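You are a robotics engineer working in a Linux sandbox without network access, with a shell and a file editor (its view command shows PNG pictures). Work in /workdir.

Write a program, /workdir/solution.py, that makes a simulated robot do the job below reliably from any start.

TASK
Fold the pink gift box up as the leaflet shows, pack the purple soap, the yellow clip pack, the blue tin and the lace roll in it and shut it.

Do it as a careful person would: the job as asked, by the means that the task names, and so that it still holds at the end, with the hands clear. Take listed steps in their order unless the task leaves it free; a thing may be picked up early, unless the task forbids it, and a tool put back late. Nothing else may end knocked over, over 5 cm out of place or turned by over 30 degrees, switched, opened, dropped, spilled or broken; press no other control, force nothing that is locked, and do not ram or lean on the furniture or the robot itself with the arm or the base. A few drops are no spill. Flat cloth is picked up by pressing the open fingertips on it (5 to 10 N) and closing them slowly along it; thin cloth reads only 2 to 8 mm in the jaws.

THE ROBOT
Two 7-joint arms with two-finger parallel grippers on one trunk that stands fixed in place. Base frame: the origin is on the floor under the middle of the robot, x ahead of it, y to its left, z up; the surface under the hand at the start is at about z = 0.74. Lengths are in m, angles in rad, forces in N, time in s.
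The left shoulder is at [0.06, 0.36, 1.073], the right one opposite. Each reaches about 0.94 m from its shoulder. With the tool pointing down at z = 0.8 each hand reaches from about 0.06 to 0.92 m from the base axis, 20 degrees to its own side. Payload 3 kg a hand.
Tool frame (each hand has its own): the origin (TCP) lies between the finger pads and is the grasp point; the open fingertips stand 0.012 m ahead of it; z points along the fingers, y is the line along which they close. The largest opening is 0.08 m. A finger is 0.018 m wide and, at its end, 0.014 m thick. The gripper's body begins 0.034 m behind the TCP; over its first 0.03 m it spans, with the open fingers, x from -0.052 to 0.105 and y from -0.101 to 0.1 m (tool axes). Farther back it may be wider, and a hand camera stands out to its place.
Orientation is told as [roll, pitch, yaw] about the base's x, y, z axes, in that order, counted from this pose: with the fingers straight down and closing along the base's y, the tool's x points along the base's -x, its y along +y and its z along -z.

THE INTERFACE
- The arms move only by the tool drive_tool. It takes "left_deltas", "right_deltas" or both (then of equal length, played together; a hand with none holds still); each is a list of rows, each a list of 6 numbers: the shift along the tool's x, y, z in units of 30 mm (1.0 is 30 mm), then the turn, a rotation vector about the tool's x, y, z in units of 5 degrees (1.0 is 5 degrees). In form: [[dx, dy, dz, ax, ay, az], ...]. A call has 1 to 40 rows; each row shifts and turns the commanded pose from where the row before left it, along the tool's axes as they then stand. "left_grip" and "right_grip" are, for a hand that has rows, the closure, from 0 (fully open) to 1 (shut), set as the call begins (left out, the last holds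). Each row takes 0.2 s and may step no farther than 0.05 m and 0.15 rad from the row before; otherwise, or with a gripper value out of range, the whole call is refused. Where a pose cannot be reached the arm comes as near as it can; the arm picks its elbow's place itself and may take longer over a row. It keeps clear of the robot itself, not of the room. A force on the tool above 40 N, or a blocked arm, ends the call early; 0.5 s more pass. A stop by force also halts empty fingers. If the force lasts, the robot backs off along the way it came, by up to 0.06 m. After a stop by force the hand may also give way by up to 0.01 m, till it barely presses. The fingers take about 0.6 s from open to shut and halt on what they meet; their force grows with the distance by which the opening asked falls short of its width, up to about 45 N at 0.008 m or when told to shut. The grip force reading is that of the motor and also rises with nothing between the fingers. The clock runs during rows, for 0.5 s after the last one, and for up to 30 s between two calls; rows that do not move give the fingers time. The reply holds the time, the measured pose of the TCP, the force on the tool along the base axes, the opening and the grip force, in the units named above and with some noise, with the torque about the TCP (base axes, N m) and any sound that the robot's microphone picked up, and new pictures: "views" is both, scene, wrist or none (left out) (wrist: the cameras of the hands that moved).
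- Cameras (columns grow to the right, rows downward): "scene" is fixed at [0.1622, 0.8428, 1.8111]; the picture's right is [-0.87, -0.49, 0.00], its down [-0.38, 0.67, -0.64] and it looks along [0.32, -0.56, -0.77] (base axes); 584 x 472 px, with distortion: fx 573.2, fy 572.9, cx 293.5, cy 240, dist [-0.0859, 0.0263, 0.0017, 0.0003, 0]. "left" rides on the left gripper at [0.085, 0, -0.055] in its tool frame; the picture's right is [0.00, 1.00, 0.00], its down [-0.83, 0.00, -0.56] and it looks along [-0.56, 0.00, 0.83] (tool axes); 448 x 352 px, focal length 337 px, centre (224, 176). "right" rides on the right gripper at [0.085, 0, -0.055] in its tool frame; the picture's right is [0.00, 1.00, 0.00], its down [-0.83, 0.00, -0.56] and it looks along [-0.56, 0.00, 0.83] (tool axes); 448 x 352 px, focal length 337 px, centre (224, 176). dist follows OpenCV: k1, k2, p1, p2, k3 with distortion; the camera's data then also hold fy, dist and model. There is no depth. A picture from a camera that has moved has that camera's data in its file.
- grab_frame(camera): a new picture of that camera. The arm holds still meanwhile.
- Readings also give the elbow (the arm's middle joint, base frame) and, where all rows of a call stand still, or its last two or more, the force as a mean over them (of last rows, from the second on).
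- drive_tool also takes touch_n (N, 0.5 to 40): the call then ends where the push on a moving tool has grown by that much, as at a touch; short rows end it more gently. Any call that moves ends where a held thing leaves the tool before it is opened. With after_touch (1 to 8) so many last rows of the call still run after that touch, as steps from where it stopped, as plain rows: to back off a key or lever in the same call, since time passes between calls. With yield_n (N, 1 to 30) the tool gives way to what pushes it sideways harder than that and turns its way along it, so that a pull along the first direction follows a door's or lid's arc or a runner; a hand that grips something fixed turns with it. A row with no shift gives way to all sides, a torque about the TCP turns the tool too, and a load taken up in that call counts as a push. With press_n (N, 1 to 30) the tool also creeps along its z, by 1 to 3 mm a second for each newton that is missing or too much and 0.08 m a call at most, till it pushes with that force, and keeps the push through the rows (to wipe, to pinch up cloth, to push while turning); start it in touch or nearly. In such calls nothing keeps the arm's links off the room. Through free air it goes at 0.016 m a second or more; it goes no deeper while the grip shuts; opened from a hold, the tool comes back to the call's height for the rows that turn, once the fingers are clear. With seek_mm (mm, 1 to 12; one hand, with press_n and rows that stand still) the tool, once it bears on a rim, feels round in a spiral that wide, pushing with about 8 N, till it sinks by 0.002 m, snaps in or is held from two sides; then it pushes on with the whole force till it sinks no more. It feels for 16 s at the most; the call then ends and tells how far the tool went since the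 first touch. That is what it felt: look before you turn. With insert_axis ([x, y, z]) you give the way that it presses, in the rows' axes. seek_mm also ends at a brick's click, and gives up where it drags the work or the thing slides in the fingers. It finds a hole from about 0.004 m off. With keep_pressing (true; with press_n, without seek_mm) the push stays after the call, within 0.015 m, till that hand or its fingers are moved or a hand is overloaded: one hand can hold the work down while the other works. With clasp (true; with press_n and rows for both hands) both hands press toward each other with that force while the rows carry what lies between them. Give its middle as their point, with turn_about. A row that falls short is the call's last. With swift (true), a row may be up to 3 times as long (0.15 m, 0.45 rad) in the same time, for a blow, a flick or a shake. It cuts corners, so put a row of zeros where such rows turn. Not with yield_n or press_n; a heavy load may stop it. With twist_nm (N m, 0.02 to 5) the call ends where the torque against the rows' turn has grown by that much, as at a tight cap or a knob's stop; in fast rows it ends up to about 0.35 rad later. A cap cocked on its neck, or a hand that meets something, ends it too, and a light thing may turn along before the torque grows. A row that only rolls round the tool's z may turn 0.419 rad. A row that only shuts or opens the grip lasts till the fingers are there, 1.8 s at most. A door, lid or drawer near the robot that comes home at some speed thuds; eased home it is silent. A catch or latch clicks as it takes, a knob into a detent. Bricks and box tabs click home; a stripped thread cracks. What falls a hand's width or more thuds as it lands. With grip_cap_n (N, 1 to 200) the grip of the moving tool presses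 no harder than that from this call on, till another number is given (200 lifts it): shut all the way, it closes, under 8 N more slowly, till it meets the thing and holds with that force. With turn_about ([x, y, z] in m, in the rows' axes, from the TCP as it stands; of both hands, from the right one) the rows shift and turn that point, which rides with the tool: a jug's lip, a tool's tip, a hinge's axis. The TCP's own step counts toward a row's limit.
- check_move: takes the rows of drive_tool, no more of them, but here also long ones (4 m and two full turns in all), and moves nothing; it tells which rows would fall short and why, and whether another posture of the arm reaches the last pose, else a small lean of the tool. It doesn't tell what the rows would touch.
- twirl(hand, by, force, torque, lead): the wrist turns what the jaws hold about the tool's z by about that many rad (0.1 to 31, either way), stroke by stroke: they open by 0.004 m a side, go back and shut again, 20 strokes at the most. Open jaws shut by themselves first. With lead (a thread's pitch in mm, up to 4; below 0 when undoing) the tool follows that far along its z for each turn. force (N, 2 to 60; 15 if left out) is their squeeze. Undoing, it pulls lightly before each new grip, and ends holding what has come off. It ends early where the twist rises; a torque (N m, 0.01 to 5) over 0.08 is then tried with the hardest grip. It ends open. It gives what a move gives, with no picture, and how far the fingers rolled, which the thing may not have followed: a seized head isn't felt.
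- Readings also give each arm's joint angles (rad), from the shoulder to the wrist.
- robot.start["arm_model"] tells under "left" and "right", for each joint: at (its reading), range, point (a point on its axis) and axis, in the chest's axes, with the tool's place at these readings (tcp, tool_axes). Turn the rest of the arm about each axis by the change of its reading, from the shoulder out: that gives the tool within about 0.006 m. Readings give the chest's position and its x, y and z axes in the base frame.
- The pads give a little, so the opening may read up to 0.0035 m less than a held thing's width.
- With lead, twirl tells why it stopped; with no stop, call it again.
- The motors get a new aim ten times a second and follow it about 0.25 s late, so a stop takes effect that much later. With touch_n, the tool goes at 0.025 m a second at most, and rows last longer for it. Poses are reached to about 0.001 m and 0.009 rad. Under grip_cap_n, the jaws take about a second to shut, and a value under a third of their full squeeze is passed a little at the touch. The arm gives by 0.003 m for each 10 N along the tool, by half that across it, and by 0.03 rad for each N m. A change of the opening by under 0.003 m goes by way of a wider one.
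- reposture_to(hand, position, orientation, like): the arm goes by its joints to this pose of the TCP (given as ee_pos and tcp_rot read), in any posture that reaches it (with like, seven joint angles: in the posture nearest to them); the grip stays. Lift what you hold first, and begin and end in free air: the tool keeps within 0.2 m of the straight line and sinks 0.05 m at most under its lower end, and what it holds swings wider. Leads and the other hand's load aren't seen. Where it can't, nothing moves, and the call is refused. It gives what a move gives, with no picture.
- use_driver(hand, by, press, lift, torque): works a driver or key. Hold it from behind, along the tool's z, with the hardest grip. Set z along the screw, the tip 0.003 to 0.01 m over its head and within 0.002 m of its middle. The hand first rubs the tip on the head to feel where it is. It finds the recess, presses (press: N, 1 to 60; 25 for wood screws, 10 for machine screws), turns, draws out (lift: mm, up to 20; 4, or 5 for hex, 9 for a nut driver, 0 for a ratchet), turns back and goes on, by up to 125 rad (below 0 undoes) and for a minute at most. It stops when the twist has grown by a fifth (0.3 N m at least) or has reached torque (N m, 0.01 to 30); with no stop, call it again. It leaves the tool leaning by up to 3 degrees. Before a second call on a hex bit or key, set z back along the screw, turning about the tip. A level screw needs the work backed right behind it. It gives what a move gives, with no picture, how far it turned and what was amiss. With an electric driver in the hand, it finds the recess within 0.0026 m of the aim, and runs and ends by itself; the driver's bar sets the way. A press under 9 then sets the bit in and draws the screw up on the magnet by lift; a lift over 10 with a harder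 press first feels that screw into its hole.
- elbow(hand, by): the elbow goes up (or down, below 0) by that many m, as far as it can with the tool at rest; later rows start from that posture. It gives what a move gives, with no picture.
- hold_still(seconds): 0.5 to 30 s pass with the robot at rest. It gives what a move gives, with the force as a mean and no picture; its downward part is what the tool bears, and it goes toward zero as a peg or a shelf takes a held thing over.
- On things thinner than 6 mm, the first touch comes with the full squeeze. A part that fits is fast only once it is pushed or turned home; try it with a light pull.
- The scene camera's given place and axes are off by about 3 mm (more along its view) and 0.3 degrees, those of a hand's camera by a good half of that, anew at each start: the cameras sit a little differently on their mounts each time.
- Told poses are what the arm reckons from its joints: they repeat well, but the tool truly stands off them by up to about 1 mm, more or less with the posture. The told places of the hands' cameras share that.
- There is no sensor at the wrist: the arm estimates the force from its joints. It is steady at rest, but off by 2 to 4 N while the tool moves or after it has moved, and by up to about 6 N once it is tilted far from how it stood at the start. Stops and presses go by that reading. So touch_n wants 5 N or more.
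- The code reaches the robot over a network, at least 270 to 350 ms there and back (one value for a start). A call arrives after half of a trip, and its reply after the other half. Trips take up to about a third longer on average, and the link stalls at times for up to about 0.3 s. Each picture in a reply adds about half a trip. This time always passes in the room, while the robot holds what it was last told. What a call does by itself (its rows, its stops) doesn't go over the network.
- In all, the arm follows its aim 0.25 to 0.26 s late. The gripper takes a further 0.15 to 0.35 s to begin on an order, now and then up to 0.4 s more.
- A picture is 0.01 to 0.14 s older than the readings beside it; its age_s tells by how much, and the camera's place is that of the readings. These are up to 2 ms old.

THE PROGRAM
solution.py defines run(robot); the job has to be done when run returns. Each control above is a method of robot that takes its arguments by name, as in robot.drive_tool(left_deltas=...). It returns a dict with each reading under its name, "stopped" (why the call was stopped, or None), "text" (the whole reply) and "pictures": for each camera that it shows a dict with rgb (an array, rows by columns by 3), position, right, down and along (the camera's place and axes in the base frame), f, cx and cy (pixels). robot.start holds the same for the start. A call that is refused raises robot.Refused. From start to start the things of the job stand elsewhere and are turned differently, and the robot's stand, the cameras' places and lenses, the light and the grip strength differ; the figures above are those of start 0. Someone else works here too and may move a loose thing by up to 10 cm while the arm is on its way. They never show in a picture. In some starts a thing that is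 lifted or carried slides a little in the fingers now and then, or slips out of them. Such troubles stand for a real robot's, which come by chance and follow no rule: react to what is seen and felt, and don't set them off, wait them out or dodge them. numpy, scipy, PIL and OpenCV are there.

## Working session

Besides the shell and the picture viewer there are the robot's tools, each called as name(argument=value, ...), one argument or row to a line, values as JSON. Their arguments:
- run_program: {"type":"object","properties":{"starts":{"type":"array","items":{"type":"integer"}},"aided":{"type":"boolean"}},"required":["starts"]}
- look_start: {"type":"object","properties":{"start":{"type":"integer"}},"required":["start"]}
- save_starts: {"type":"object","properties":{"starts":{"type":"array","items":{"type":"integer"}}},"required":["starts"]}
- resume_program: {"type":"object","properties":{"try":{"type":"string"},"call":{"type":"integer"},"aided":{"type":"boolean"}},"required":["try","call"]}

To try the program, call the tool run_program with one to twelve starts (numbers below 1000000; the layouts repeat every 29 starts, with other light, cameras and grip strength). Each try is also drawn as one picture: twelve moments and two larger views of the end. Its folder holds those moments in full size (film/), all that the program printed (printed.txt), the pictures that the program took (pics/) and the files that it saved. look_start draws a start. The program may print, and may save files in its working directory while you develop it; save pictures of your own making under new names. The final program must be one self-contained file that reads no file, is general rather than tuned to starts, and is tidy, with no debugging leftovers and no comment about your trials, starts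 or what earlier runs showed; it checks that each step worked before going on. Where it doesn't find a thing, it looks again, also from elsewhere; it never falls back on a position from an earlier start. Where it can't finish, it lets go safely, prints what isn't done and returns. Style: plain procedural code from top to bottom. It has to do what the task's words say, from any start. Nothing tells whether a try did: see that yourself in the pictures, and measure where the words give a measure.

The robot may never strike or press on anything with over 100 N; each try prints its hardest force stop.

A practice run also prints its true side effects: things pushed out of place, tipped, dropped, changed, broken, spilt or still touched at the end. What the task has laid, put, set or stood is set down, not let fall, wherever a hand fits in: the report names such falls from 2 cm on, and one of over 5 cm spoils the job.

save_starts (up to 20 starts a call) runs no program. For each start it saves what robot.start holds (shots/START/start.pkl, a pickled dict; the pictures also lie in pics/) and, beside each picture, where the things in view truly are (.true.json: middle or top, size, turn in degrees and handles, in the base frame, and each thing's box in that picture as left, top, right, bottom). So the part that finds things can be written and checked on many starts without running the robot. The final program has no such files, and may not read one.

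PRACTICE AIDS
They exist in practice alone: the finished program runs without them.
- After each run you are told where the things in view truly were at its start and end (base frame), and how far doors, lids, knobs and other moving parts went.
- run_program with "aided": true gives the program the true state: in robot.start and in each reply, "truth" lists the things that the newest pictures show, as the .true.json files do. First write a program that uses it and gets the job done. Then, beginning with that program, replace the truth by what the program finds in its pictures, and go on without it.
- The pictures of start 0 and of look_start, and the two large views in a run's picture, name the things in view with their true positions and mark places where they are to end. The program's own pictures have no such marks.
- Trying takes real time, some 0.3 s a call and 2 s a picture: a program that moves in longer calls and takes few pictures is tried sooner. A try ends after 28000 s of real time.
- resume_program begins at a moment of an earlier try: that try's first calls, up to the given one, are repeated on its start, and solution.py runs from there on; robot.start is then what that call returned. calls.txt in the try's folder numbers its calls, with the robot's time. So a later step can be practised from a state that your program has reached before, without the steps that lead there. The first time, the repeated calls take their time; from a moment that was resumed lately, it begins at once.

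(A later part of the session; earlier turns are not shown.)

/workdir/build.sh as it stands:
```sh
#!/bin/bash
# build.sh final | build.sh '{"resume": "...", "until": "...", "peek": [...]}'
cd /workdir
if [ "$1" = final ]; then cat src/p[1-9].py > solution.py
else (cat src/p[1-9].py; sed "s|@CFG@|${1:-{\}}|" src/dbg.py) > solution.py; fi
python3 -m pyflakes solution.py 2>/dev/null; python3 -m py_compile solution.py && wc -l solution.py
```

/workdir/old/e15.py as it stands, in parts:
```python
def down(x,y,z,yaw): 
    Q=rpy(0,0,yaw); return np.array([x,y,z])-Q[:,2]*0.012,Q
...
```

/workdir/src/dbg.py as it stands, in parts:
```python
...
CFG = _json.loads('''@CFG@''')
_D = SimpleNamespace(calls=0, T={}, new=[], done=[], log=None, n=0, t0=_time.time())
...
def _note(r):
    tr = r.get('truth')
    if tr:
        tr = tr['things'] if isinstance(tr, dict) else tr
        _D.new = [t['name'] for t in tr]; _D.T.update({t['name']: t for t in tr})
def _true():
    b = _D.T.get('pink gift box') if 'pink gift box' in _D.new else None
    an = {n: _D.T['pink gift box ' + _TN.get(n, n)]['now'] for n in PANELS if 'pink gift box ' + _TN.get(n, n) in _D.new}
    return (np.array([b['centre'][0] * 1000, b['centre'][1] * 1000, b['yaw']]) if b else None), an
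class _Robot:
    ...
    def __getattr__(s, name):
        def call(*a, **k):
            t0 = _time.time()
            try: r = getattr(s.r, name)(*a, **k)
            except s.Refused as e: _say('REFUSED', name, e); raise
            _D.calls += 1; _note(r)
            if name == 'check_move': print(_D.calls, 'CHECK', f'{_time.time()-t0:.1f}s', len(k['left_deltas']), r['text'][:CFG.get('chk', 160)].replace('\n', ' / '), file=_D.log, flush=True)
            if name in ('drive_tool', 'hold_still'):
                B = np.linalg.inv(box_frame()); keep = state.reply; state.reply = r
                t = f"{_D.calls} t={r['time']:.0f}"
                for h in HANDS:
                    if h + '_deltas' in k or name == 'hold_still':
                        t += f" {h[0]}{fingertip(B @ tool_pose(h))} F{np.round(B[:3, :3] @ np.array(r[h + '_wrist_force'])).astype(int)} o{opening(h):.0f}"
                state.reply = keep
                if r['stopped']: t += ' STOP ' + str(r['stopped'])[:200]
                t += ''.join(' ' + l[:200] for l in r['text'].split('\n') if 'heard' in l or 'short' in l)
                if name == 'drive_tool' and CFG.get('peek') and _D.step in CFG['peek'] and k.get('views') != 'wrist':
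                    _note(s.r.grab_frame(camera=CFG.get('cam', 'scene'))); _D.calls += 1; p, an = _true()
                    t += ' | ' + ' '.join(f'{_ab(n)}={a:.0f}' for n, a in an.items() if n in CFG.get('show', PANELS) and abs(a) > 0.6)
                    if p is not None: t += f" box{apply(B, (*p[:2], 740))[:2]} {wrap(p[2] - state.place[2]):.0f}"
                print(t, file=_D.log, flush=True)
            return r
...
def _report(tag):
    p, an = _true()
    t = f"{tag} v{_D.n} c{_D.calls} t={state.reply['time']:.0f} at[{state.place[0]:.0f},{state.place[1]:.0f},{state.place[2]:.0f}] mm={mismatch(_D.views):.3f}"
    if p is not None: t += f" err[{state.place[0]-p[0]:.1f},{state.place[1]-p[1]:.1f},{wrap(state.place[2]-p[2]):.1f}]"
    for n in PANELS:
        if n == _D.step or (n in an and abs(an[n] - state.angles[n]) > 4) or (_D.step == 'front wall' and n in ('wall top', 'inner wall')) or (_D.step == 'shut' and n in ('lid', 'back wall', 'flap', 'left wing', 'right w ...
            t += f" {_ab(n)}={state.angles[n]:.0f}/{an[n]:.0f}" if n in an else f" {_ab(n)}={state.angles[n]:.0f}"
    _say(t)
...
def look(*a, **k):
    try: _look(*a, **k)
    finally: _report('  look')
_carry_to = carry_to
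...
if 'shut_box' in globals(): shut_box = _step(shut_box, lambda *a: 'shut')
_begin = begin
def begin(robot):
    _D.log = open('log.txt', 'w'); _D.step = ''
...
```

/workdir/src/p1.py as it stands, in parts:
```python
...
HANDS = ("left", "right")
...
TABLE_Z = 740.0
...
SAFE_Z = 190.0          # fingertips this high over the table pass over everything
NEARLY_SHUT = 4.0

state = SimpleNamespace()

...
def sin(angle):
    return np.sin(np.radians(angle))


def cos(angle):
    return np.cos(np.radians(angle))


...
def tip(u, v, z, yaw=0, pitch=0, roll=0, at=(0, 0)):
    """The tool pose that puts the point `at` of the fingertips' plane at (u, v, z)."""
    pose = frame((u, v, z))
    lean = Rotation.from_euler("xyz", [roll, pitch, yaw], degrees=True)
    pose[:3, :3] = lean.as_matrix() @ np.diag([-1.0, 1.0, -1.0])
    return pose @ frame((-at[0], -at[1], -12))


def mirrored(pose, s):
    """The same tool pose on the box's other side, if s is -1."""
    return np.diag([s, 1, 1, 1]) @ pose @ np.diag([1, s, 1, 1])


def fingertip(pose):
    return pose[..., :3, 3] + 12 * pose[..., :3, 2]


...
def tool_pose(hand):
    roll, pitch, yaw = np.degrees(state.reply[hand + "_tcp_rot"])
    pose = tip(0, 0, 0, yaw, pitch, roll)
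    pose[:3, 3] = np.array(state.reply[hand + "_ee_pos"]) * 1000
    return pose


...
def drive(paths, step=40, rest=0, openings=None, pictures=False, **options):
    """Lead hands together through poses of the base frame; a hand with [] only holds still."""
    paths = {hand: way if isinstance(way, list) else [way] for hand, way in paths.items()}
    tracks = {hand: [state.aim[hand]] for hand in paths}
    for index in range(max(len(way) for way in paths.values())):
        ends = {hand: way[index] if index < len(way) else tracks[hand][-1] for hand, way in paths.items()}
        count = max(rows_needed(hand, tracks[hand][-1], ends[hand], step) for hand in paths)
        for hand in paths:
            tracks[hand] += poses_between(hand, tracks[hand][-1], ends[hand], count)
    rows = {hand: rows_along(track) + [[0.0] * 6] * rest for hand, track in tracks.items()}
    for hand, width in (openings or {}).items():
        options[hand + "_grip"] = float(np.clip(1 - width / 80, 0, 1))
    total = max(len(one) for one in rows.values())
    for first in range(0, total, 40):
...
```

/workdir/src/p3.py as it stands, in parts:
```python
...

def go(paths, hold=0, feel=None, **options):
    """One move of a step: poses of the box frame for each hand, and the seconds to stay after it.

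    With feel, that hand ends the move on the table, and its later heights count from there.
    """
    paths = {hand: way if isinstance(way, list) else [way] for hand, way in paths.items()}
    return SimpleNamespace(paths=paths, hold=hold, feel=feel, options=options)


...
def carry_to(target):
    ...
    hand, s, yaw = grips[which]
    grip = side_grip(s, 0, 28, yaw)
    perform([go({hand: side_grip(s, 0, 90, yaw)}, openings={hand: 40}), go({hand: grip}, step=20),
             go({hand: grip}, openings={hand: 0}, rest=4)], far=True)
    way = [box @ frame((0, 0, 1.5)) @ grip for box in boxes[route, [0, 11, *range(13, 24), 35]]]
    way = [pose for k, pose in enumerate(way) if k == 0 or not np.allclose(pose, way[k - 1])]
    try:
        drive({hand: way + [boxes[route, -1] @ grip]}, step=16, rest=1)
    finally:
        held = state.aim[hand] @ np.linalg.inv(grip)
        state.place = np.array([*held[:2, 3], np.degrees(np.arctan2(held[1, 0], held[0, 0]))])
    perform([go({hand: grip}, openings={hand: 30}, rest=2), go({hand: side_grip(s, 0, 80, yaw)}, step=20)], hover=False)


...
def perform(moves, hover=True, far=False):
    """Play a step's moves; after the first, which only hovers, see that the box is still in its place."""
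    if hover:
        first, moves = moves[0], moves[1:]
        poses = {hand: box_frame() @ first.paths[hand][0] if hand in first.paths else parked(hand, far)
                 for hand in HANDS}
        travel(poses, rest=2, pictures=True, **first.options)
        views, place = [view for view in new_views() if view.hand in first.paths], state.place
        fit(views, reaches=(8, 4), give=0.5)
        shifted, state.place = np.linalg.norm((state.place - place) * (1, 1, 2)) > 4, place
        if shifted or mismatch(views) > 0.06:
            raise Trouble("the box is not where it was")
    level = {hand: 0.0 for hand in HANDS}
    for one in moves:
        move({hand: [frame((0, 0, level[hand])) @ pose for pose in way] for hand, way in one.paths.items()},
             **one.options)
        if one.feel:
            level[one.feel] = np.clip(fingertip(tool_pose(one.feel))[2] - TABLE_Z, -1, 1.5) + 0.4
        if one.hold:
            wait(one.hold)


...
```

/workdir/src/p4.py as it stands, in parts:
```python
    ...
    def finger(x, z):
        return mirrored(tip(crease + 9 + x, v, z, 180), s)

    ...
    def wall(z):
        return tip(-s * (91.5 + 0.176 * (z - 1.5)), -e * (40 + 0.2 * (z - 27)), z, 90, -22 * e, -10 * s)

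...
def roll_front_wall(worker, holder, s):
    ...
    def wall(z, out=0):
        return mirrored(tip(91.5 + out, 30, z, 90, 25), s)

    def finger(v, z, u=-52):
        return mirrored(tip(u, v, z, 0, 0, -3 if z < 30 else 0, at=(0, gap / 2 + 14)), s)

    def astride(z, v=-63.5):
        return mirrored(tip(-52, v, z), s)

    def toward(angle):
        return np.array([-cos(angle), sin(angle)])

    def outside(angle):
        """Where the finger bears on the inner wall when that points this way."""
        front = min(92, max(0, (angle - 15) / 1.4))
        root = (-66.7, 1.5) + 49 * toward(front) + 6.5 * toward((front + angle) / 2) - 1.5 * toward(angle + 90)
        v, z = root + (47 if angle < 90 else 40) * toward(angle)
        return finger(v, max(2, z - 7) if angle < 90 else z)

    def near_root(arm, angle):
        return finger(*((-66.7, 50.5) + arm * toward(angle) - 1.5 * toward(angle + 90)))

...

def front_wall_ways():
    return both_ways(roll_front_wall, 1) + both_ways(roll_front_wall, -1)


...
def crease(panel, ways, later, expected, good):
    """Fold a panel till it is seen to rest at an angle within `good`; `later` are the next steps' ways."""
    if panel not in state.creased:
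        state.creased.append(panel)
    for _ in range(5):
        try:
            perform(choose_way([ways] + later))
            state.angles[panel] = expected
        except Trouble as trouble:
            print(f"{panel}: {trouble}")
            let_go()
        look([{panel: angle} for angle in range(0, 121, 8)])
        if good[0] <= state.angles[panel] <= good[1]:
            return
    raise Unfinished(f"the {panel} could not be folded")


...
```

```bash
cd /workdir
python3 - <<'E'
s=open('src/p4.py').read()
a=s.index("    def near_root("); b=s.index("def front_wall_ways")
s=s[:a]+'''    def inside(angle):
        """Where the finger's inner corner bears on the inner wall as that swings down."""
        v, z = (-60.2, 51) + 38 * toward(angle) - 1.5 * toward(angle + 90)
        return mirrored(tip(-52, v, z, at=(0, gap / 2)), s)

    return [
        go({holder: wall(90, 4), worker: finger(-185, 90, 15)}, openings={holder: 40, worker: gap}),
        go({holder: wall(30, 4), worker: finger(-180, 8, 15)}, step=20),
        go({holder: wall(30), worker: finger(-179, 3, 15)}, openings={holder: 0}, rest=4),
        go({worker: finger(-178, -2.5, 15)}, step=3, rest=1, feel=worker),
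        go({worker: [finger(-178, 0, 15), finger(-164.5, 0, 15)]}, step=2, rest=2),
        go({worker: [finger(-122.2 - 42.5 * cos(a), 40 * sin(a), 15) for a in range(4, 69, 4)]}, rest=15),
        go({worker: [finger(-160, 40, 15), finger(-180, 30, 15), finger(-180, 2)]}, step=10),
        go({worker: [outside(a) for a in range(20, 106, 5)]}),
        go({worker: finger(-78, 63)}, step=5),
        go({worker: finger(-56, 63)}, step=2),
        go({worker: finger(-46, 62)}, step=2),
        go({worker: finger(-42, 49)}, step=2, hold=6),
        go({worker: [finger(-30, 53), inside(180)]}, step=4),
        go({worker: [inside(a) for a in range(185, 221, 5)]}),
        go({worker: [inside(a) for a in range(225, 251, 5)]}),
        go({worker: astride(14)}, openings={worker: 30}, rest=2),
        go({worker: []}, openings={worker: 0}, rest=5),
        go({worker: []}, grip_cap_n=7, rest=4),
        go({worker: astride(8)}, step=1.5),
        go({worker: astride(1)}, step=1.5, rest=3),
        go({worker: astride(12), holder: []}, openings={worker: 30, holder: 34}, step=4, rest=2, grip_cap_n=200),
        go({worker: astride(80), holder: wall(90, 2)}, step=20)]


'''+s[b:]
s=s.replace('''    for _ in range(5):
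        state.clicks = 0''','''    for _ in range(TRIES):
        state.clicks = 0''').replace("for _ in range(5):","for _ in range(TRIES):")
open('src/p4.py','w').write(s)
s=open('src/p3.py').read()
s=s.replace("            level[one.feel] = np.clip(fingertip(tool_pose(one.feel))[2] - TABLE_Z, -1, 1.5) + 0.4\n","            held_up = tool_pose(one.feel)[2, 3] - state.aim[one.feel][2, 3]\n            level[one.feel] = np.clip(held_up - FEEL_DEPTH, -1, 1.5) + 0.4\n")
s=s.replace("def go(paths,","FEEL_DEPTH = 2.5\n\n\ndef go(paths,")
open('src/p3.py','w').write(s)
s=open('src/p4.py').read().replace("-2.5","-FEEL_DEPTH"); open('src/p4.py','w').write(s)
s=open('src/p1.py').read().replace("NEARLY_SHUT = 4.0\n","NEARLY_SHUT = 4.0\nTRIES = 5\n").replace("for index in range(max(len(way) for way in paths.values())):\n        ends","for index in range(max(len(way) for way in paths.values())):\n        ends"); open('src/p1.py','w').write(s)
s=open('src/dbg.py').read()
s=s.replace("_begin = begin\n","TRIES = CFG.get('tries', TRIES)\n_begin = begin\n").replace("_note(s.r.grab_frame(camera=CFG.get('cam', 'scene'))); _D.calls += 1; p, an = _true()","cam = CFG.get('cam', 'scene'); cam = [h for h in HANDS if h + '_deltas' in k][-1] if cam == 'own' else cam\n                    _note(s.r.grab_frame(camera=cam)); _D.calls += 1; p, an = _true()")
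# a checkpoint at every look as well
s=s.replace("    finally: _report('  look')","    finally:\n        _report('  look'); pickle.dump(dict(state={k: v for k, v in vars(state).items() if k != 'robot'}, done=_D.done, calls=_D.calls, n=_D.n), open(f'ck_{_D.calls}.pkl', 'wb'))")
open('src/dbg.py','w').write(s)
E
./build.sh '{"resume":"/workdir/runs/058_start13/ck_86.pkl","peek":["front wall"],"show":["front wall","wall top","inner wall"],"until":"right wing","tries":1}'
```

```text
1235 solution.py
```

resume_program(
  try="058_start13",
  call=86,
  aided=true,
)

```text
start 13: the program ran to its end; ended at 431 s after 50 calls; force stops 1, the hardest at 46 N; side effects: none; picture: runs/060_start13/film.png
truly, at the start (base frame, m): pink gift box middle [0.5, 0.16, 0.741], turned -20.0 degrees; purple soap middle [0.545, -0.148, 0.757], turned 14.0 degrees; pink gift box inside top [0.501, 0.162, 0.743], turned -20.0 degrees; yellow clip pack middle [0.627, -0.128, 0.756], turned 14.0 degrees; blue tin middle [0.649, -0.216, 0.757], turned 14.0 degrees; lace roll middle [0.567, -0.237, 0.757], turned 14.0 degrees; board of goods middle [0.597, -0.18, 0.744], turned 14.0 degrees; pink gift box right side middle [0.61, 0.121, 0.741], turned to 0.0 degrees (shut 90.0, open 0.0); pink gift box back wall middle [0.531, 0.246, 0.741], turned to -0.0 degrees (shut 90.0, open 0.0); pink gift box front wall middle [0.469, 0.074, 0.741], turned to -0.0 degrees (shut 90.0, open 0.0); pink gift box right back ear middle [0.64, 0.207, 0.741], turned to 0.0 degrees (shut 90.0, open 0.0); pink gift box wall top middle [0.46, 0.048, 0.741], turned to -0.0 degrees (shut 90.0, open 0.0); pink gift box right front ear middle [0.578, 0.034, 0.741], turned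 to -0.0 degrees (shut 90.0, open 0.0); pink gift box left side middle [0.391, 0.199, 0.741], turned to -0.0 degrees (shut 90.0, open 0.0); pink gift box inner wall middle [0.451, 0.022, 0.741], turned to -0.0 degrees (shut 90.0, open 0.0); pink gift box left back ear middle [0.421, 0.285, 0.741], turned to 0.0 degrees (shut 90.0, open 0.0)
truly, at the end (base frame, m): pink gift box middle [0.557, 0.117, 0.741], turned -45.0 degrees; purple soap middle [0.545, -0.148, 0.757], turned 14.0 degrees; pink gift box inside top [0.558, 0.119, 0.743], turned -45.0 degrees; yellow clip pack middle [0.627, -0.128, 0.756], turned 14.0 degrees; blue tin middle [0.649, -0.216, 0.757], turned 14.0 degrees; lace roll middle [0.567, -0.237, 0.757], turned 14.0 degrees; pink gift box inner wall middle [0.488, 0.05, 0.804], turned to 17.8 degrees (shut 90.0, open 0.0); pink gift box right front ear middle [0.559, 0.025, 0.771], turned to 89.9 degrees (shut 90.0, open 0.0); pink gift box right side middle [0.624, 0.049, 0.766], turned to 80.3 degrees (shut 90.0, open 0.0); pink gift box right back ear middle [0.65, 0.114, 0.77], turned to 88.7 degrees (shut 90.0, open 0.0); pink gift box wall top middle [0.483, 0.045, 0.778], turned to 47.5 degrees (shut 90.0, open 0.0); pink gift box left lid wing middle [0.611, 0.319, 0.742], turned to 0.5 degrees (shut 90.0, open 0.0); pink gift box left back ear middle [0.554, 0.21, 0.77], turned to 90.1 degrees (shut 90.0, open 0.0); pink gift box front wall middle [0.496, 0.058, 0.758], turned to 41.9 degrees (shut 90.0, open 0.0); pink gift box lid middle [0.683, 0.242, 0.742], turned to -0.0 degrees (shut 90.0, open 0.0); pink gift box lid flap middle [0.741, 0.299, 0.742], turned to 0.0 degrees (shut 90.0, open 0.0)
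truly, parts that move: pink gift box right side turns from 90 (shut) to 0 (open) degrees: 0 at the start, 0 to 80.3 on the way, 80.3 at the end; pink gift box back wall turns from 90 (shut) to 0 (open) degrees: -0 at the start, -0.7 to -0 on the way, 0 at the end; pink gift box front wall turns from 90 (shut) to 0 (open) degrees: -0 at the start, -0 to 79.4 on the way, 41.9 at the end; pink gift box right back ear turns from 90 (shut) to 0 (open) degrees: 0 at the start, 0 to 88.7 on the way, 88.7 at the end; pink gift box wall top turns from 90 (shut) to 0 (open) degrees: -0 at the start, -0 to 82.6 on the way, 47.5 at the end; pink gift box right front ear turns from 90 (shut) to 0 (open) degrees: -0 at the start, -0 to 97.2 on the way, 89.9 at the end; pink gift box left side turns from 90 (shut) to 0 (open) degrees: -0 at the start, -0 to 90.4 on the way, 81.4 at the end; pink gift box inner wall turns from 90 (shut) to 0 (open) degrees: -0 at the start, -0 to 37.1 on the way, 17.8 at the end
front wall (call 86, real 5)
  carry [542. 100. -50.]
  look v23 c99 t=350 at[541,101,-50] mm=0.000 err[-1.0,-0.9,0.2] FW=1/0 WT=-0/-0 IW=-1/-0
front wall: stopped in row 8 (right hand): the force on the tool passed its limit at 46 N (the readings are from after the stop); the commanded pose is now the measured one
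  look v26 c134 t=428 at[556,116,-45] mm=0.000 err[-0.8,-0.5,-0.3] FW=51/42 WT=-6/48 IW=63/18
Not done: the front wall did not lock
```

```bash
cd /workdir; awk '$1>=102' $(ls -d runs/*_* | sort -V | tail -1)/log.txt | cut -c1-200 | grep -v '^ \|^[a-z]'
```

```text
102 t=360 l[-96.6  30.1  27.6] F[0 1 1] o40 r[ -14.8 -218.4    7.8] F[1 2 0] o46 |  box[-0.1  1.4] -0
104 t=362 l[-92.9  29.7  27.8] F[1 1 2] o3 r[ -15.5 -217.6    3.2] F[1 1 0] o46 |  box[-1.5  1.3] -0
106 t=364 r[ -15.  -216.3    1.9] F[ 1 -4 10] o45 |  box[-1.5  1.3] -0
108 t=368 r[ -14.9 -204.8    2. ] F[-2 -6  5] o45 |  box[-1.5  1.3] -0
110 t=376 r[ -13.7 -179.5   38.3] F[  3 -13  10] o44 | WT=22 IW=28 box[-2.1  8.3] 1
112 t=380 r[  51.7 -218.7    3. ] F[0 1 0] o46 | WT=8 IW=12 box[-0.8  2. ] -0
114 t=385 r[  52.7 -118.1   91.4] F[ 2 -2  3] o46 | FW=54 WT=25 IW=29 box[-1.   3.4] 1
116 t=387 r[  52.8 -116.2   63.3] F[3 0 3] o46 | FW=26 WT=68 IW=37 box[-1.   3.4] 1
118 t=391 r[ 52.6 -95.1  61.6] F[ 1 -1  3] o46 | FW=42 WT=75 IW=36 box[-1.   3.4] 1
120 t=394 r[ 52.6 -84.7  60.7] F[ 1 -2  3] o46 | FW=53 WT=75 IW=34 box[-1.   3.4] 1
122 t=396 r[ 52.4 -80.1  52.4] F[-1 -5 13] o45 | FW=55 WT=82 IW=34 box[-1.   3.4] 1
124 t=404 l[-92.5  30.2  27.9] F[-1  3  3] o3 r[ 52.5 -78.7  52.3] F[-1 -2 11] o46
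125 t=407 r[ 52.2 -46.8  51.8] F[ 1 -1  4] o46 | FW=79 WT=77 IW=27 box[-0.3  4.2] 1
127 t=410 r[ 52.1 -47.9  51.1] F[0 1 4] o50 STOP stopped in row 8 (right hand): the force on the tool passed its limit at 46 N (the readings are from after the stop); the commanded pose is now the mea
129 t=412 l[-92.2  30.4  28.1] F[0 1 1] o24 r[ 52.7 -47.1  51.5] F[-1  2  3] o49 | FW=77 WT=78 IW=28 box[-0.3  4.2] 1
131 t=416 l[-92.2  48.5 187.8] F[2 1 0] o24 r[ 52.5 -47.2 188.5] F[ 0  1 -1] o49 | FW=42 WT=48 IW=18 box[-1.9 22.5] 5
133 t=424 l[-131.2  162.3  218.4] F[ 0 -1  0] o80 r[130.  -55.4 217.9] F[ 0  2 -1] o80
134 t=428 l[-123.3  206.3  298.8] F[1 1 2] o80 r[120.8 -32.4 298.9] F[1 1 0] o80
135 t=430 l[-123.2  206.4  298.8] F[1 1 1] o80 r[121.  -32.1 298.9] F[1 2 0] o80 | FW=42 WT=48 IW=18 box[0.2 0.9] 0
```

```bash
cd /workdir && ls && wc -l src/*.py && cat src/p1.py
```

```text
__pycache__
build.sh
last.sh
lib0.py
old
pics
runs
shots
solution.py
src
start0
tmp
   94 src/dbg.py
   23 src/gather.py
  246 src/p1.py
  375 src/p2.py
  274 src/p3.py
  227 src/p4.py
   19 src/p9.py
 1258 total
"""Fold the pink gift box, pack the four goods in it and shut it.

Lengths are in mm and angles in degrees. Poses are 4 x 4 matrices. The box frame has its origin
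on the table under the middle of the base, u along the front wall, v toward the lid and z up.
Card springs back, so each crease is set by folding it too far and holding it there.
"""
from types import SimpleNamespace

import cv2
import numpy as np
from scipy.spatial.transform import Rotation

HANDS = ("left", "right")
SIDE_OF = {"left": 1, "right": -1}
TABLE_Z = 740.0
TABLE_DEPTH = 505.0     # from the table's front edge to the leaflet and the trays
SAFE_Z = 190.0          # fingertips this high over the table pass over everything
NEARLY_SHUT = 4.0
TRIES = 5

state = SimpleNamespace()


class Trouble(Exception):
    """A move or a look did not go as it should; the step may be tried again."""


class Unfinished(Exception):
    """A step has failed for good."""


# ---------------------------------------------------------------- geometry

def sin(angle):
    return np.sin(np.radians(angle))


def cos(angle):
    return np.cos(np.radians(angle))


def wrap(angle):
    return (angle + 180) % 360 - 180


def frame(position=(0, 0, 0), turn=(0, 0, 0)):
    """A pose from a position and a rotation vector."""
    pose = np.eye(4)
    pose[:3, :3] = cv2.Rodrigues(np.radians(np.array(turn, float)))[0]
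    pose[:3, 3] = position
    return pose


def on_table(place):
    """The frame of a thing that lies at (x, y, yaw); also for an array of such places."""
    x, y, yaw = np.moveaxis(np.asarray(place, float), -1, 0)
    c, s, zero = cos(yaw), sin(yaw), 0 * yaw
    rows = [[c, -s, zero, x], [s, c, zero, y], [zero, zero, zero + 1, zero + TABLE_Z], [zero, zero, zero, zero + 1]]
    return np.moveaxis(np.array(rows), (0, 1), (-2, -1))


def turned_about(point, turn):
    return frame(point, turn) @ frame(-np.array(point, float))


def apply(pose, points):
    return np.asarray(points, float) @ pose[:3, :3].T + pose[:3, 3]


def turn_of(pose):
    return Rotation.from_matrix(pose[:3, :3]).as_rotvec(degrees=True)


def tip(u, v, z, yaw=0, pitch=0, roll=0, at=(0, 0)):
    """The tool pose that puts the point `at` of the fingertips' plane at (u, v, z)."""
    pose = frame((u, v, z))
    lean = Rotation.from_euler("xyz", [roll, pitch, yaw], degrees=True)
    pose[:3, :3] = lean.as_matrix() @ np.diag([-1.0, 1.0, -1.0])
    return pose @ frame((-at[0], -at[1], -12))


def mirrored(pose, s):
    """The same tool pose on the box's other side, if s is -1."""
    return np.diag([s, 1, 1, 1]) @ pose @ np.diag([1, s, 1, 1])


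def fingertip(pose):
    return pose[..., :3, 3] + 12 * pose[..., :3, 2]


def heading(hand, pose):
    """The tool's yaw, counted the way round that the wrist can take."""
    x, z = pose[..., :3, 0], pose[..., :3, 2]
    level = x[..., :2] + z[..., :2] * x[..., 2:] / (1 - z[..., 2:])
    yaw = np.degrees(np.arctan2(-level[..., 1], -level[..., 0]))
    return easy_heading(hand, pose) + wrap(yaw - easy_heading(hand, pose))


def easy_heading(hand, pose):
    """The yaw at which the last joint is in the middle of its range."""
    arm = pose[..., :3, 3] - 210 * pose[..., :3, 2] - shoulder(hand)
    return np.degrees(np.arctan2(arm[..., 1], arm[..., 0])) - 45 * SIDE_OF[hand]


def shoulder(hand):
    return np.array([60.0, 360.0 * SIDE_OF[hand], 1073.0])


# ---------------------------------------------------------------- moving the hands

def tool_pose(hand):
    roll, pitch, yaw = np.degrees(state.reply[hand + "_tcp_rot"])
    pose = tip(0, 0, 0, yaw, pitch, roll)
    pose[:3, 3] = np.array(state.reply[hand + "_ee_pos"]) * 1000
    return pose


def opening(hand):
    return state.reply[hand + "_opening"] * 1000


def rows_needed(hand, start, end, step):
    swing = heading(hand, end) - heading(hand, start)
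    lean = turn_of(np.linalg.inv(start) @ frame(turn=(0, 0, -swing)) @ end)
    way = np.linalg.norm(end[:3, 3] - start[:3, 3])
    return int(np.ceil(max(way / step, (abs(swing) + np.linalg.norm(lean)) / 7.8, 1) - 1e-6))


def poses_between(hand, start, end, count):
    swing = heading(hand, end) - heading(hand, start)
    lean = turn_of(np.linalg.inv(start) @ frame(turn=(0, 0, -swing)) @ end)
    poses = []
    for part in np.linspace(0, 1, count + 1)[1:]:
        pose = frame(turn=(0, 0, swing * part)) @ start @ frame(turn=lean * part)
        pose[:3, 3] = start[:3, 3] + part * (end[:3, 3] - start[:3, 3])
        poses.append(pose)
    return poses


def rows_along(track):
    steps = [np.linalg.inv(a) @ b for a, b in zip(track, track[1:])]
    return [(one[:3, 3] / 30).tolist() + (turn_of(one) / 5).tolist() for one in steps]


def drive(paths, step=40, rest=0, openings=None, pictures=False, **options):
    """Lead hands together through poses of the base frame; a hand with [] only holds still."""
    paths = {hand: way if isinstance(way, list) else [way] for hand, way in paths.items()}
    tracks = {hand: [state.aim[hand]] for hand in paths}
    for index in range(max(len(way) for way in paths.values())):
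        ends = {hand: way[index] if index < len(way) else tracks[hand][-1] for hand, way in paths.items()}
        count = max(rows_needed(hand, tracks[hand][-1], ends[hand], step) for hand in paths)
        for hand in paths:
            tracks[hand] += poses_between(hand, tracks[hand][-1], ends[hand], count)
    rows = {hand: rows_along(track) + [[0.0] * 6] * rest for hand, track in tracks.items()}
    for hand, width in (openings or {}).items():
        options[hand + "_grip"] = float(np.clip(1 - width / 80, 0, 1))
    total = max(len(one) for one in rows.values())
    for first in range(0, total, 40):
        chunk = {hand + "_deltas": one[first:first + 40] for hand, one in rows.items()}
        views = "wrist" if pictures and first + 40 >= total else "none"
        try:
            state.reply = state.robot.drive_tool(views=views, **chunk, **options)
        except state.robot.Refused as refusal:
            raise Trouble(f"a move was refused: {refusal}")
        state.clicks += sum(line.count("click") for line in state.reply["text"].splitlines() if "heard" in line)
        trouble = state.reply["stopped"]
        for hand, track in tracks.items():
            state.aim[hand] = track[min(first + 40, len(track) - 1)]
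            miss = np.linalg.inv(state.aim[hand]) @ tool_pose(hand)
            if np.linalg.norm(miss[:3, 3]) > 16 or np.linalg.norm(turn_of(miss)) > 5:
                trouble = trouble or f"the {hand} arm fell short"
        if trouble:
            state.aim.update({hand: tool_pose(hand) for hand in paths})
            raise Trouble(trouble)


def box_frame():
    return on_table(state.place)


def move(paths, **options):
    """Like drive, with poses of the box frame."""
    box = box_frame()
    drive({hand: [box @ pose for pose in way] if isinstance(way, list) else box @ way
           for hand, way in paths.items()}, **options)


def set_openings(openings, rest=3, **options):
    drive({hand: [] for hand in openings}, rest=rest, openings=openings, **options)


def wait(seconds):
    state.reply = state.robot.hold_still(seconds=seconds)


def let_go():
    """Open what pinches and draw both hands back out of the work."""
    for _ in range(3):
        try:
            set_openings({hand: max(opening(hand), 24) for hand in HANDS})
            low = [hand for hand in HANDS if fingertip(state.aim[hand])[2] < TABLE_Z + SAFE_Z - 5]
            if low:
                backed = {hand: state.aim[hand] @ frame((0, 0, -45)) for hand in low}
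                drive({hand: [pose, raised(pose)] for hand, pose in backed.items()}, step=15)
            return
        except Trouble as trouble:
            print("while letting go:", trouble)


def raised(pose):
    return frame((0, 0, max(0, TABLE_Z + SAFE_Z - fingertip(pose)[2]))) @ pose


def spread(poses):
    """Both hands' poses, drawn apart along y till each can turn freely."""
    def outmost(hand):
        wrist = poses[hand][:3, 3] - 150 * poses[hand][:3, 2]
        return min(SIDE_OF[hand] * poses[hand][1, 3], SIDE_OF[hand] * wrist[1])
    lack = max(0, 290 - outmost("left") - outmost("right"))
    return {hand: frame((0, SIDE_OF[hand] * lack / 2, 0)) @ poses[hand] for hand in HANDS}


def stages_to(targets):
    """Both hands' poses on the way up, apart, across and down to these targets."""
    here = {hand: raised(state.aim[hand]) for hand in HANDS}
    there = {hand: raised(targets[hand]) for hand in HANDS}
    return [here, spread(here), spread(there), there, targets]


def travel(targets, **options):
    stages = stages_to(targets)
    drive({hand: [stage[hand] for stage in stages] for hand in HANDS}, step=45, **options)


def can_follow(stages):
    """Ask the robot whether its arms could go through these pairs of poses."""
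    tracks = {hand: [state.aim[hand]] for hand in HANDS}
    for stage in stages:
        count = max(1 + int(abs(heading(hand, stage[hand]) - heading(hand, tracks[hand][-1])) / 100) for hand in HANDS)
        for hand in HANDS:
            tracks[hand] += poses_between(hand, tracks[hand][-1], stage[hand], count)
    try:
        reply = state.robot.check_move(**{hand + "_deltas": rows_along(tracks[hand][:41]) for hand in HANDS})
    except state.robot.Refused:
        return True
    return "short" not in reply["text"]
```

```bash
cd /workdir && cat src/p3.py
```

```text
# ---------------------------------------------------------------- looking

def footprint():
    """Points round the outside of the box as it is folded now, in the box frame."""
    frames = panel_frames((0, 0, 0), state.angles)
    corners = np.vstack([apply(pose, outline(name, CARD / 2))[:, :2] for name, pose in frames.items()])
    hull = cv2.convexHull(corners.astype(np.float32))[:, 0]
    return np.vstack([np.linspace(a, b, int(np.linalg.norm(b - a) / 30) + 1, endpoint=False)
                      for a, b in zip(hull, np.roll(hull, -1, 0))])


def box_middle():
    rim = footprint()
    return apply(box_frame(), (*(rim.min(0) + rim.max(0)) / 2, 0))[:2]


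def photograph(poses):
    travel(poses, rest=2, pictures=True, openings={hand: 80 for hand in HANDS})
    return new_views()


def facing_poses(x, y, height=220):
    """Both hands over the table, their cameras looking at (x, y) from either side."""
    x = np.clip(x, 400, 620)
    return {hand: tip(x, y + s * 170, TABLE_Z + height, -90 * s) for hand, s in SIDE_OF.items()}


def locate(views, choices=()):
    """Find the box and the angles of its creased panels in these pictures; False if they don't fit."""
    fit(views, reaches=(10, 6))
    if mismatch(views) > 0.015:
        search(views, state.place[2] + np.arange(-24, 25, 4))
        fit(views, reaches=(10, 6))
    scan(views, choices)
    fit(views, state.creased)
    if mismatch(views) > 0.025:
        search(views, state.place[2] + np.arange(-180, 180, 6))
        fit(views, reaches=(10, 6))
        for name in state.creased:
            scan(views, [{name: angle} for angle in range(0, 121, 12)])
        fit(views, state.creased)
    return mismatch(views) < 0.04


def look(choices=()):
    """Measure the box from above with both hands' cameras."""
    for height in (220, 300, 380, 240):
        middle = box_middle()
        found = locate(photograph(facing_poses(*middle, height)), choices)
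        if found and np.linalg.norm(box_middle() - middle) < 50:
            return
    raise Unfinished("the box could not be made out")


def survey():
    """Find the table's edge, the board and the flat box, and learn how the cameras sit."""
    for x, y in ((540, 0), (480, -60), (600, 60), (540, 0)):
        views = photograph({"left": tip(x, 480 + y, 1140, -90), "right": tip(x, -300 + y / 2, 1090, 90, 12)})
        state.edge = find_table_edge(views)
        search(views, range(-180, 180, 5))
        fit(views)
        if mismatch(views) > 0.05 or not map_obstacles(views):
            continue
        x, y = box_middle()
        views += photograph(facing_poses(x, y))
        views += photograph({hand: tip(np.clip(x - 60, 370, 540), y + s * 150, TABLE_Z + 250)
                             for hand, s in SIDE_OF.items()})
        fit(views, calibrate=True)
        if max(mismatch([view]) for view in views[2:]) < 0.02:
            return
        state.mount = {hand: np.zeros(6) for hand in HANDS}
    raise Unfinished("the flat box or the goods were not found")


# ---------------------------------------------------------------- where to work on the box

FEEL_DEPTH = 2.5


def go(paths, hold=0, feel=None, **options):
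    """One move of a step: poses of the box frame for each hand, and the seconds to stay after it.

    With feel, that hand ends the move on the table, and its later heights count from there.
    """
    paths = {hand: way if isinstance(way, list) else [way] for hand, way in paths.items()}
    return SimpleNamespace(paths=paths, hold=hold, feel=feel, options=options)


def excess(values):
    """By how much the greatest of each row of values is over 0."""
    return np.maximum(values, 0).max(-1)


def room_at(points):
    cells = (points[..., 1::-1] - MAP_CORNER[::-1]) / MAP_CELL
    return sample(state.room, np.clip(cells, 0, np.array(state.room.shape[::-1]) - 1))


def box_trouble(boxes, margin=0):
    """How badly the box would lie in these frames: near the board or the leaflet, or off the table."""
    points = footprint() @ np.swapaxes(boxes[:, :2, :2], 1, 2) + boxes[:, None, :2, 3]
    return (2 * excess(14 + margin - room_at(points)) + 2 * excess(points[..., 0] - state.edge - TABLE_DEPTH)
            + excess(200 - points[..., 0]) + np.maximum(0, state.edge + 60 - boxes[:, 0, 3]))


def hand_trouble(hand, poses):
    """How badly a hand would do in each row of poses: out of reach, or near what it must not touch."""
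    axis, tips = poses[..., :3, 2], fingertip(poses)
    wrist = poses[..., :3, 3] - 210 * axis
    arm = wrist - shoulder(hand)
    along = (arm * axis).sum(-1)
    reach = np.hypot(along, np.linalg.norm(arm - along[..., None] * axis, axis=-1) - 88)
    twist = np.abs(heading(hand, poses) - easy_heading(hand, poses))
    ends = np.array([(0, 103, -34), (0, -103, -34), (107, 0, -52), (0, 0, 12)], float)
    ends = ends @ np.swapaxes(poses[..., :3, :3], -1, -2) + poses[..., None, :3, 3]
    beyond = (ends[..., 0] - 0.3 * (ends[..., 2] - TABLE_Z)).max(-1) - state.edge - TABLE_DEPTH
    height = tips[..., 2] - TABLE_Z
    return (excess(reach - 675) + 0.02 * reach.max(-1) - 12 + excess(300 - reach) + excess(300 - wrist[..., 0])
            + 2 * excess(twist - 140) + 2 * excess(beyond) + 2 * excess((40 - room_at(tips)) * (height < 35))
            + excess((state.edge + 18 - tips[..., 0]) * (height < 1)))


def arms_trouble(poses):
    """How near each wrist comes to the other arm, seen from above, in each row of pairs of poses."""
    wrists = {hand: (pose[..., :3, 3] - 230 * pose[..., :3, 2])[..., :2] for hand, pose in poses.items()}
    trouble = 0
    for hand, other in (HANDS, HANDS[::-1]):
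        arm, wrist = wrists[other] - shoulder(other)[:2], wrists[hand] - shoulder(other)[:2]
        part = (arm * wrist).sum(-1) / (arm * arm).sum(-1)
        aside = SIDE_OF[hand] * (arm[..., 0] * wrist[..., 1] - arm[..., 1] * wrist[..., 0]) / np.linalg.norm(arm, axis=-1)
        trouble = trouble + excess((175 - aside) * (part < 0.92))
    return trouble


def snapshots(moves):
    """The hands' poses at moments through a step, one for every few centimetres that a hand goes."""
    shots, now = [], {}
    for one in moves:
        for index in range(max(len(way) for way in one.paths.values())):
            now = dict(now, **{hand: way[index] for hand, way in one.paths.items() if index < len(way)})
            if not shots or max(np.abs((now[hand] - shots[-1][hand])[:3] * (100, 100, 100, 1)).max() for hand in now) > 35:
                shots.append(now)
        if one.hold or one.feel:
            shots.append(now)
    return shots


def step_trouble(moves, boxes):
    """How badly these moves would go with the box in each of these frames."""
    shots = snapshots(moves)
    poses = {hand: boxes[:, None] @ np.array([shot[hand] for shot in shots]) for hand in shots[0]}
    total = sum(hand_trouble(hand, poses[hand]) for hand in poses)
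    return total + arms_trouble(poses) if len(poses) == 2 else total


def rehearse(moves, place):
    """Whether the robot says that it could make these moves with the box at that place."""
    box = on_table(place)
    stages = [{hand: box @ shot[hand] if hand in shot else parked(hand) for hand in HANDS} for shot in snapshots(moves)]
    return can_follow(stages_to(stages[0])[1:] + stages[1:])


def ranked(ways, place):
    """The ways of doing a step at that place, with how badly each would go, the best first."""
    troubles = [step_trouble(moves, on_table(place)[None])[0] for moves in ways]
    return [(troubles[k], ways[k]) for k in np.argsort(troubles)]


def workable(ways, place, limit):
    """The best way that is under this limit of trouble and passes its rehearsal, if there is one."""
    return next((moves for trouble, moves in ranked(ways, place) if trouble < limit and rehearse(moves, place)), None)


def best_place(steps):
    """The place that suits the first of these steps, and as far as can be the others too."""
    places = np.stack(np.meshgrid(state.edge + np.arange(60, 300, 12), np.arange(-40, 380, 20),
                                  np.arange(-130, -40, 10), indexing="ij"), -1).reshape(-1, 3)
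    lying = box_trouble(on_table(places), 8)
    places, lying = places[lying < lying.min() + 25], lying[lying < lying.min() + 25]
    troubles = [np.min([step_trouble(moves, on_table(places)) for moves in ways], 0) for ways in steps]
    later = np.minimum(np.max(troubles, 0), 40) + 0.3 * np.minimum(np.mean(troubles, 0), 40)
    costs = 2 * (lying + troubles[0]) + later + 0.05 * np.abs(places[:, 2] + 90)
    first = places[costs.argmin()]
    for _ in range(10):
        best = costs.argmin()
        if workable(steps[0], places[best], troubles[0][best] + 10):
            return places[best]
        costs += 1000 * (np.abs(places - places[best]) < (20, 30, 15)).all(1)
    return first


def side_grip(s, v, z, yaw=90, out=0):
    """The pose for pinching a raised side as it stands."""
    lean = turned_about((s * 91.5, 0, CARD / 2), (0, s * (90 - state.angles[NAME_OF[s] + " side"]), 0))
    return lean @ tip(s * (91.5 + out), v, z, yaw)


def carry_to(target):
    """Pinch a raised side, slide the box to an open spot, turn it there and slide it to the target."""
    rim = footprint()
    centre = (rim.min(0) + rim.max(0)) / 2
    start, end = (np.array([*apply(on_table(place), (*centre, 0))[:2], place[2]]) for place in (state.place, target))
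    spots = [(x, y) for x in state.edge + np.arange(90, 340, 30) for y in np.arange(0, 460, 30)]
    routes, swing = [], wrap(end[2] - start[2])
    for turn in (swing, swing - 360 * np.sign(swing)):
        for spot in spots + [start[:2], end[:2]]:
            corners = [start, (*spot, start[2]), (*spot, start[2] + turn), (*end[:2], start[2] + turn)]
            routes.append(np.vstack([np.linspace(a, b, 12) for a, b in zip(corners, corners[1:])]))
    routes = np.array(routes)
    boxes = on_table(routes) @ frame((*-centre, 0))
    lying = box_trouble(boxes.reshape(-1, 4, 4)).reshape(boxes.shape[:2])
    costs = 2 * lying.max(1) + lying.mean(1) + 0.02 * np.linalg.norm(np.diff(routes, axis=1), axis=2).sum(1)
    grips = [(hand, s, yaw) for hand in HANDS for s in NAME_OF if state.angles[NAME_OF[s] + " side"] > 55
             for yaw in ((90, 270) if state.angles["back wall"] < 15 else (90,))]
    if not grips:
        return
    costs = np.array([costs + 2 * hand_trouble(hand, boxes @ side_grip(s, 0, 28, yaw)) for hand, s, yaw in grips])
    which, route = np.unravel_index(costs.argmin(), costs.shape)
    hand, s, yaw = grips[which]
    grip = side_grip(s, 0, 28, yaw)
    perform([go({hand: side_grip(s, 0, 90, yaw)}, openings={hand: 40}), go({hand: grip}, step=20),
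             go({hand: grip}, openings={hand: 0}, rest=4)], far=True)
    way = [box @ frame((0, 0, 1.5)) @ grip for box in boxes[route, [0, 11, *range(13, 24), 35]]]
    way = [pose for k, pose in enumerate(way) if k == 0 or not np.allclose(pose, way[k - 1])]
    try:
        drive({hand: way + [boxes[route, -1] @ grip]}, step=16, rest=1)
    finally:
        held = state.aim[hand] @ np.linalg.inv(grip)
        state.place = np.array([*held[:2, 3], np.degrees(np.arctan2(held[1, 0], held[0, 0]))])
    perform([go({hand: grip}, openings={hand: 30}, rest=2), go({hand: side_grip(s, 0, 80, yaw)}, step=20)], hover=False)


def parked(hand, far=False):
    """A pose on the hand's own side of the box, out of the other hand's way."""
    s = SIDE_OF[hand]
    y = 100 + s * 440 if far else box_middle()[1] + s * 360
    return tip(450, np.clip(y, -340, 640), TABLE_Z + 260, -90 * s)


def perform(moves, hover=True, far=False):
    """Play a step's moves; after the first, which only hovers, see that the box is still in its place."""
    if hover:
        first, moves = moves[0], moves[1:]
        poses = {hand: box_frame() @ first.paths[hand][0] if hand in first.paths else parked(hand, far)
                 for hand in HANDS}
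        travel(poses, rest=2, pictures=True, **first.options)
        views, place = [view for view in new_views() if view.hand in first.paths], state.place
        fit(views, reaches=(8, 4), give=0.5)
        shifted, state.place = np.linalg.norm((state.place - place) * (1, 1, 2)) > 4, place
        if shifted or mismatch(views) > 0.06:
            raise Trouble("the box is not where it was")
    level = {hand: 0.0 for hand in HANDS}
    for one in moves:
        move({hand: [frame((0, 0, level[hand])) @ pose for pose in way] for hand, way in one.paths.items()},
             **one.options)
        if one.feel:
            held_up = tool_pose(one.feel)[2, 3] - state.aim[one.feel][2, 3]
            level[one.feel] = np.clip(held_up - FEEL_DEPTH, -1, 1.5) + 0.4
        if one.hold:
            wait(one.hold)


def choose_way(steps):
    """The way to do the first of these steps; the box is moved first if it lies badly for that."""
    ways = steps[0]
    moves = workable(ways, state.place, 15 - box_trouble(box_frame()[None])[0])
    if moves is None and max(state.angles["left side"], state.angles["right side"]) > 55:
        place = best_place(steps)
        if np.abs(wrap(place[2] - state.place[2])) > 4 or np.linalg.norm(place[:2] - state.place[:2]) > 8:
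            carry_to(place)
            look()
    return moves or workable(ways, state.place, 80) or ranked(ways, state.place)[0][1]
```

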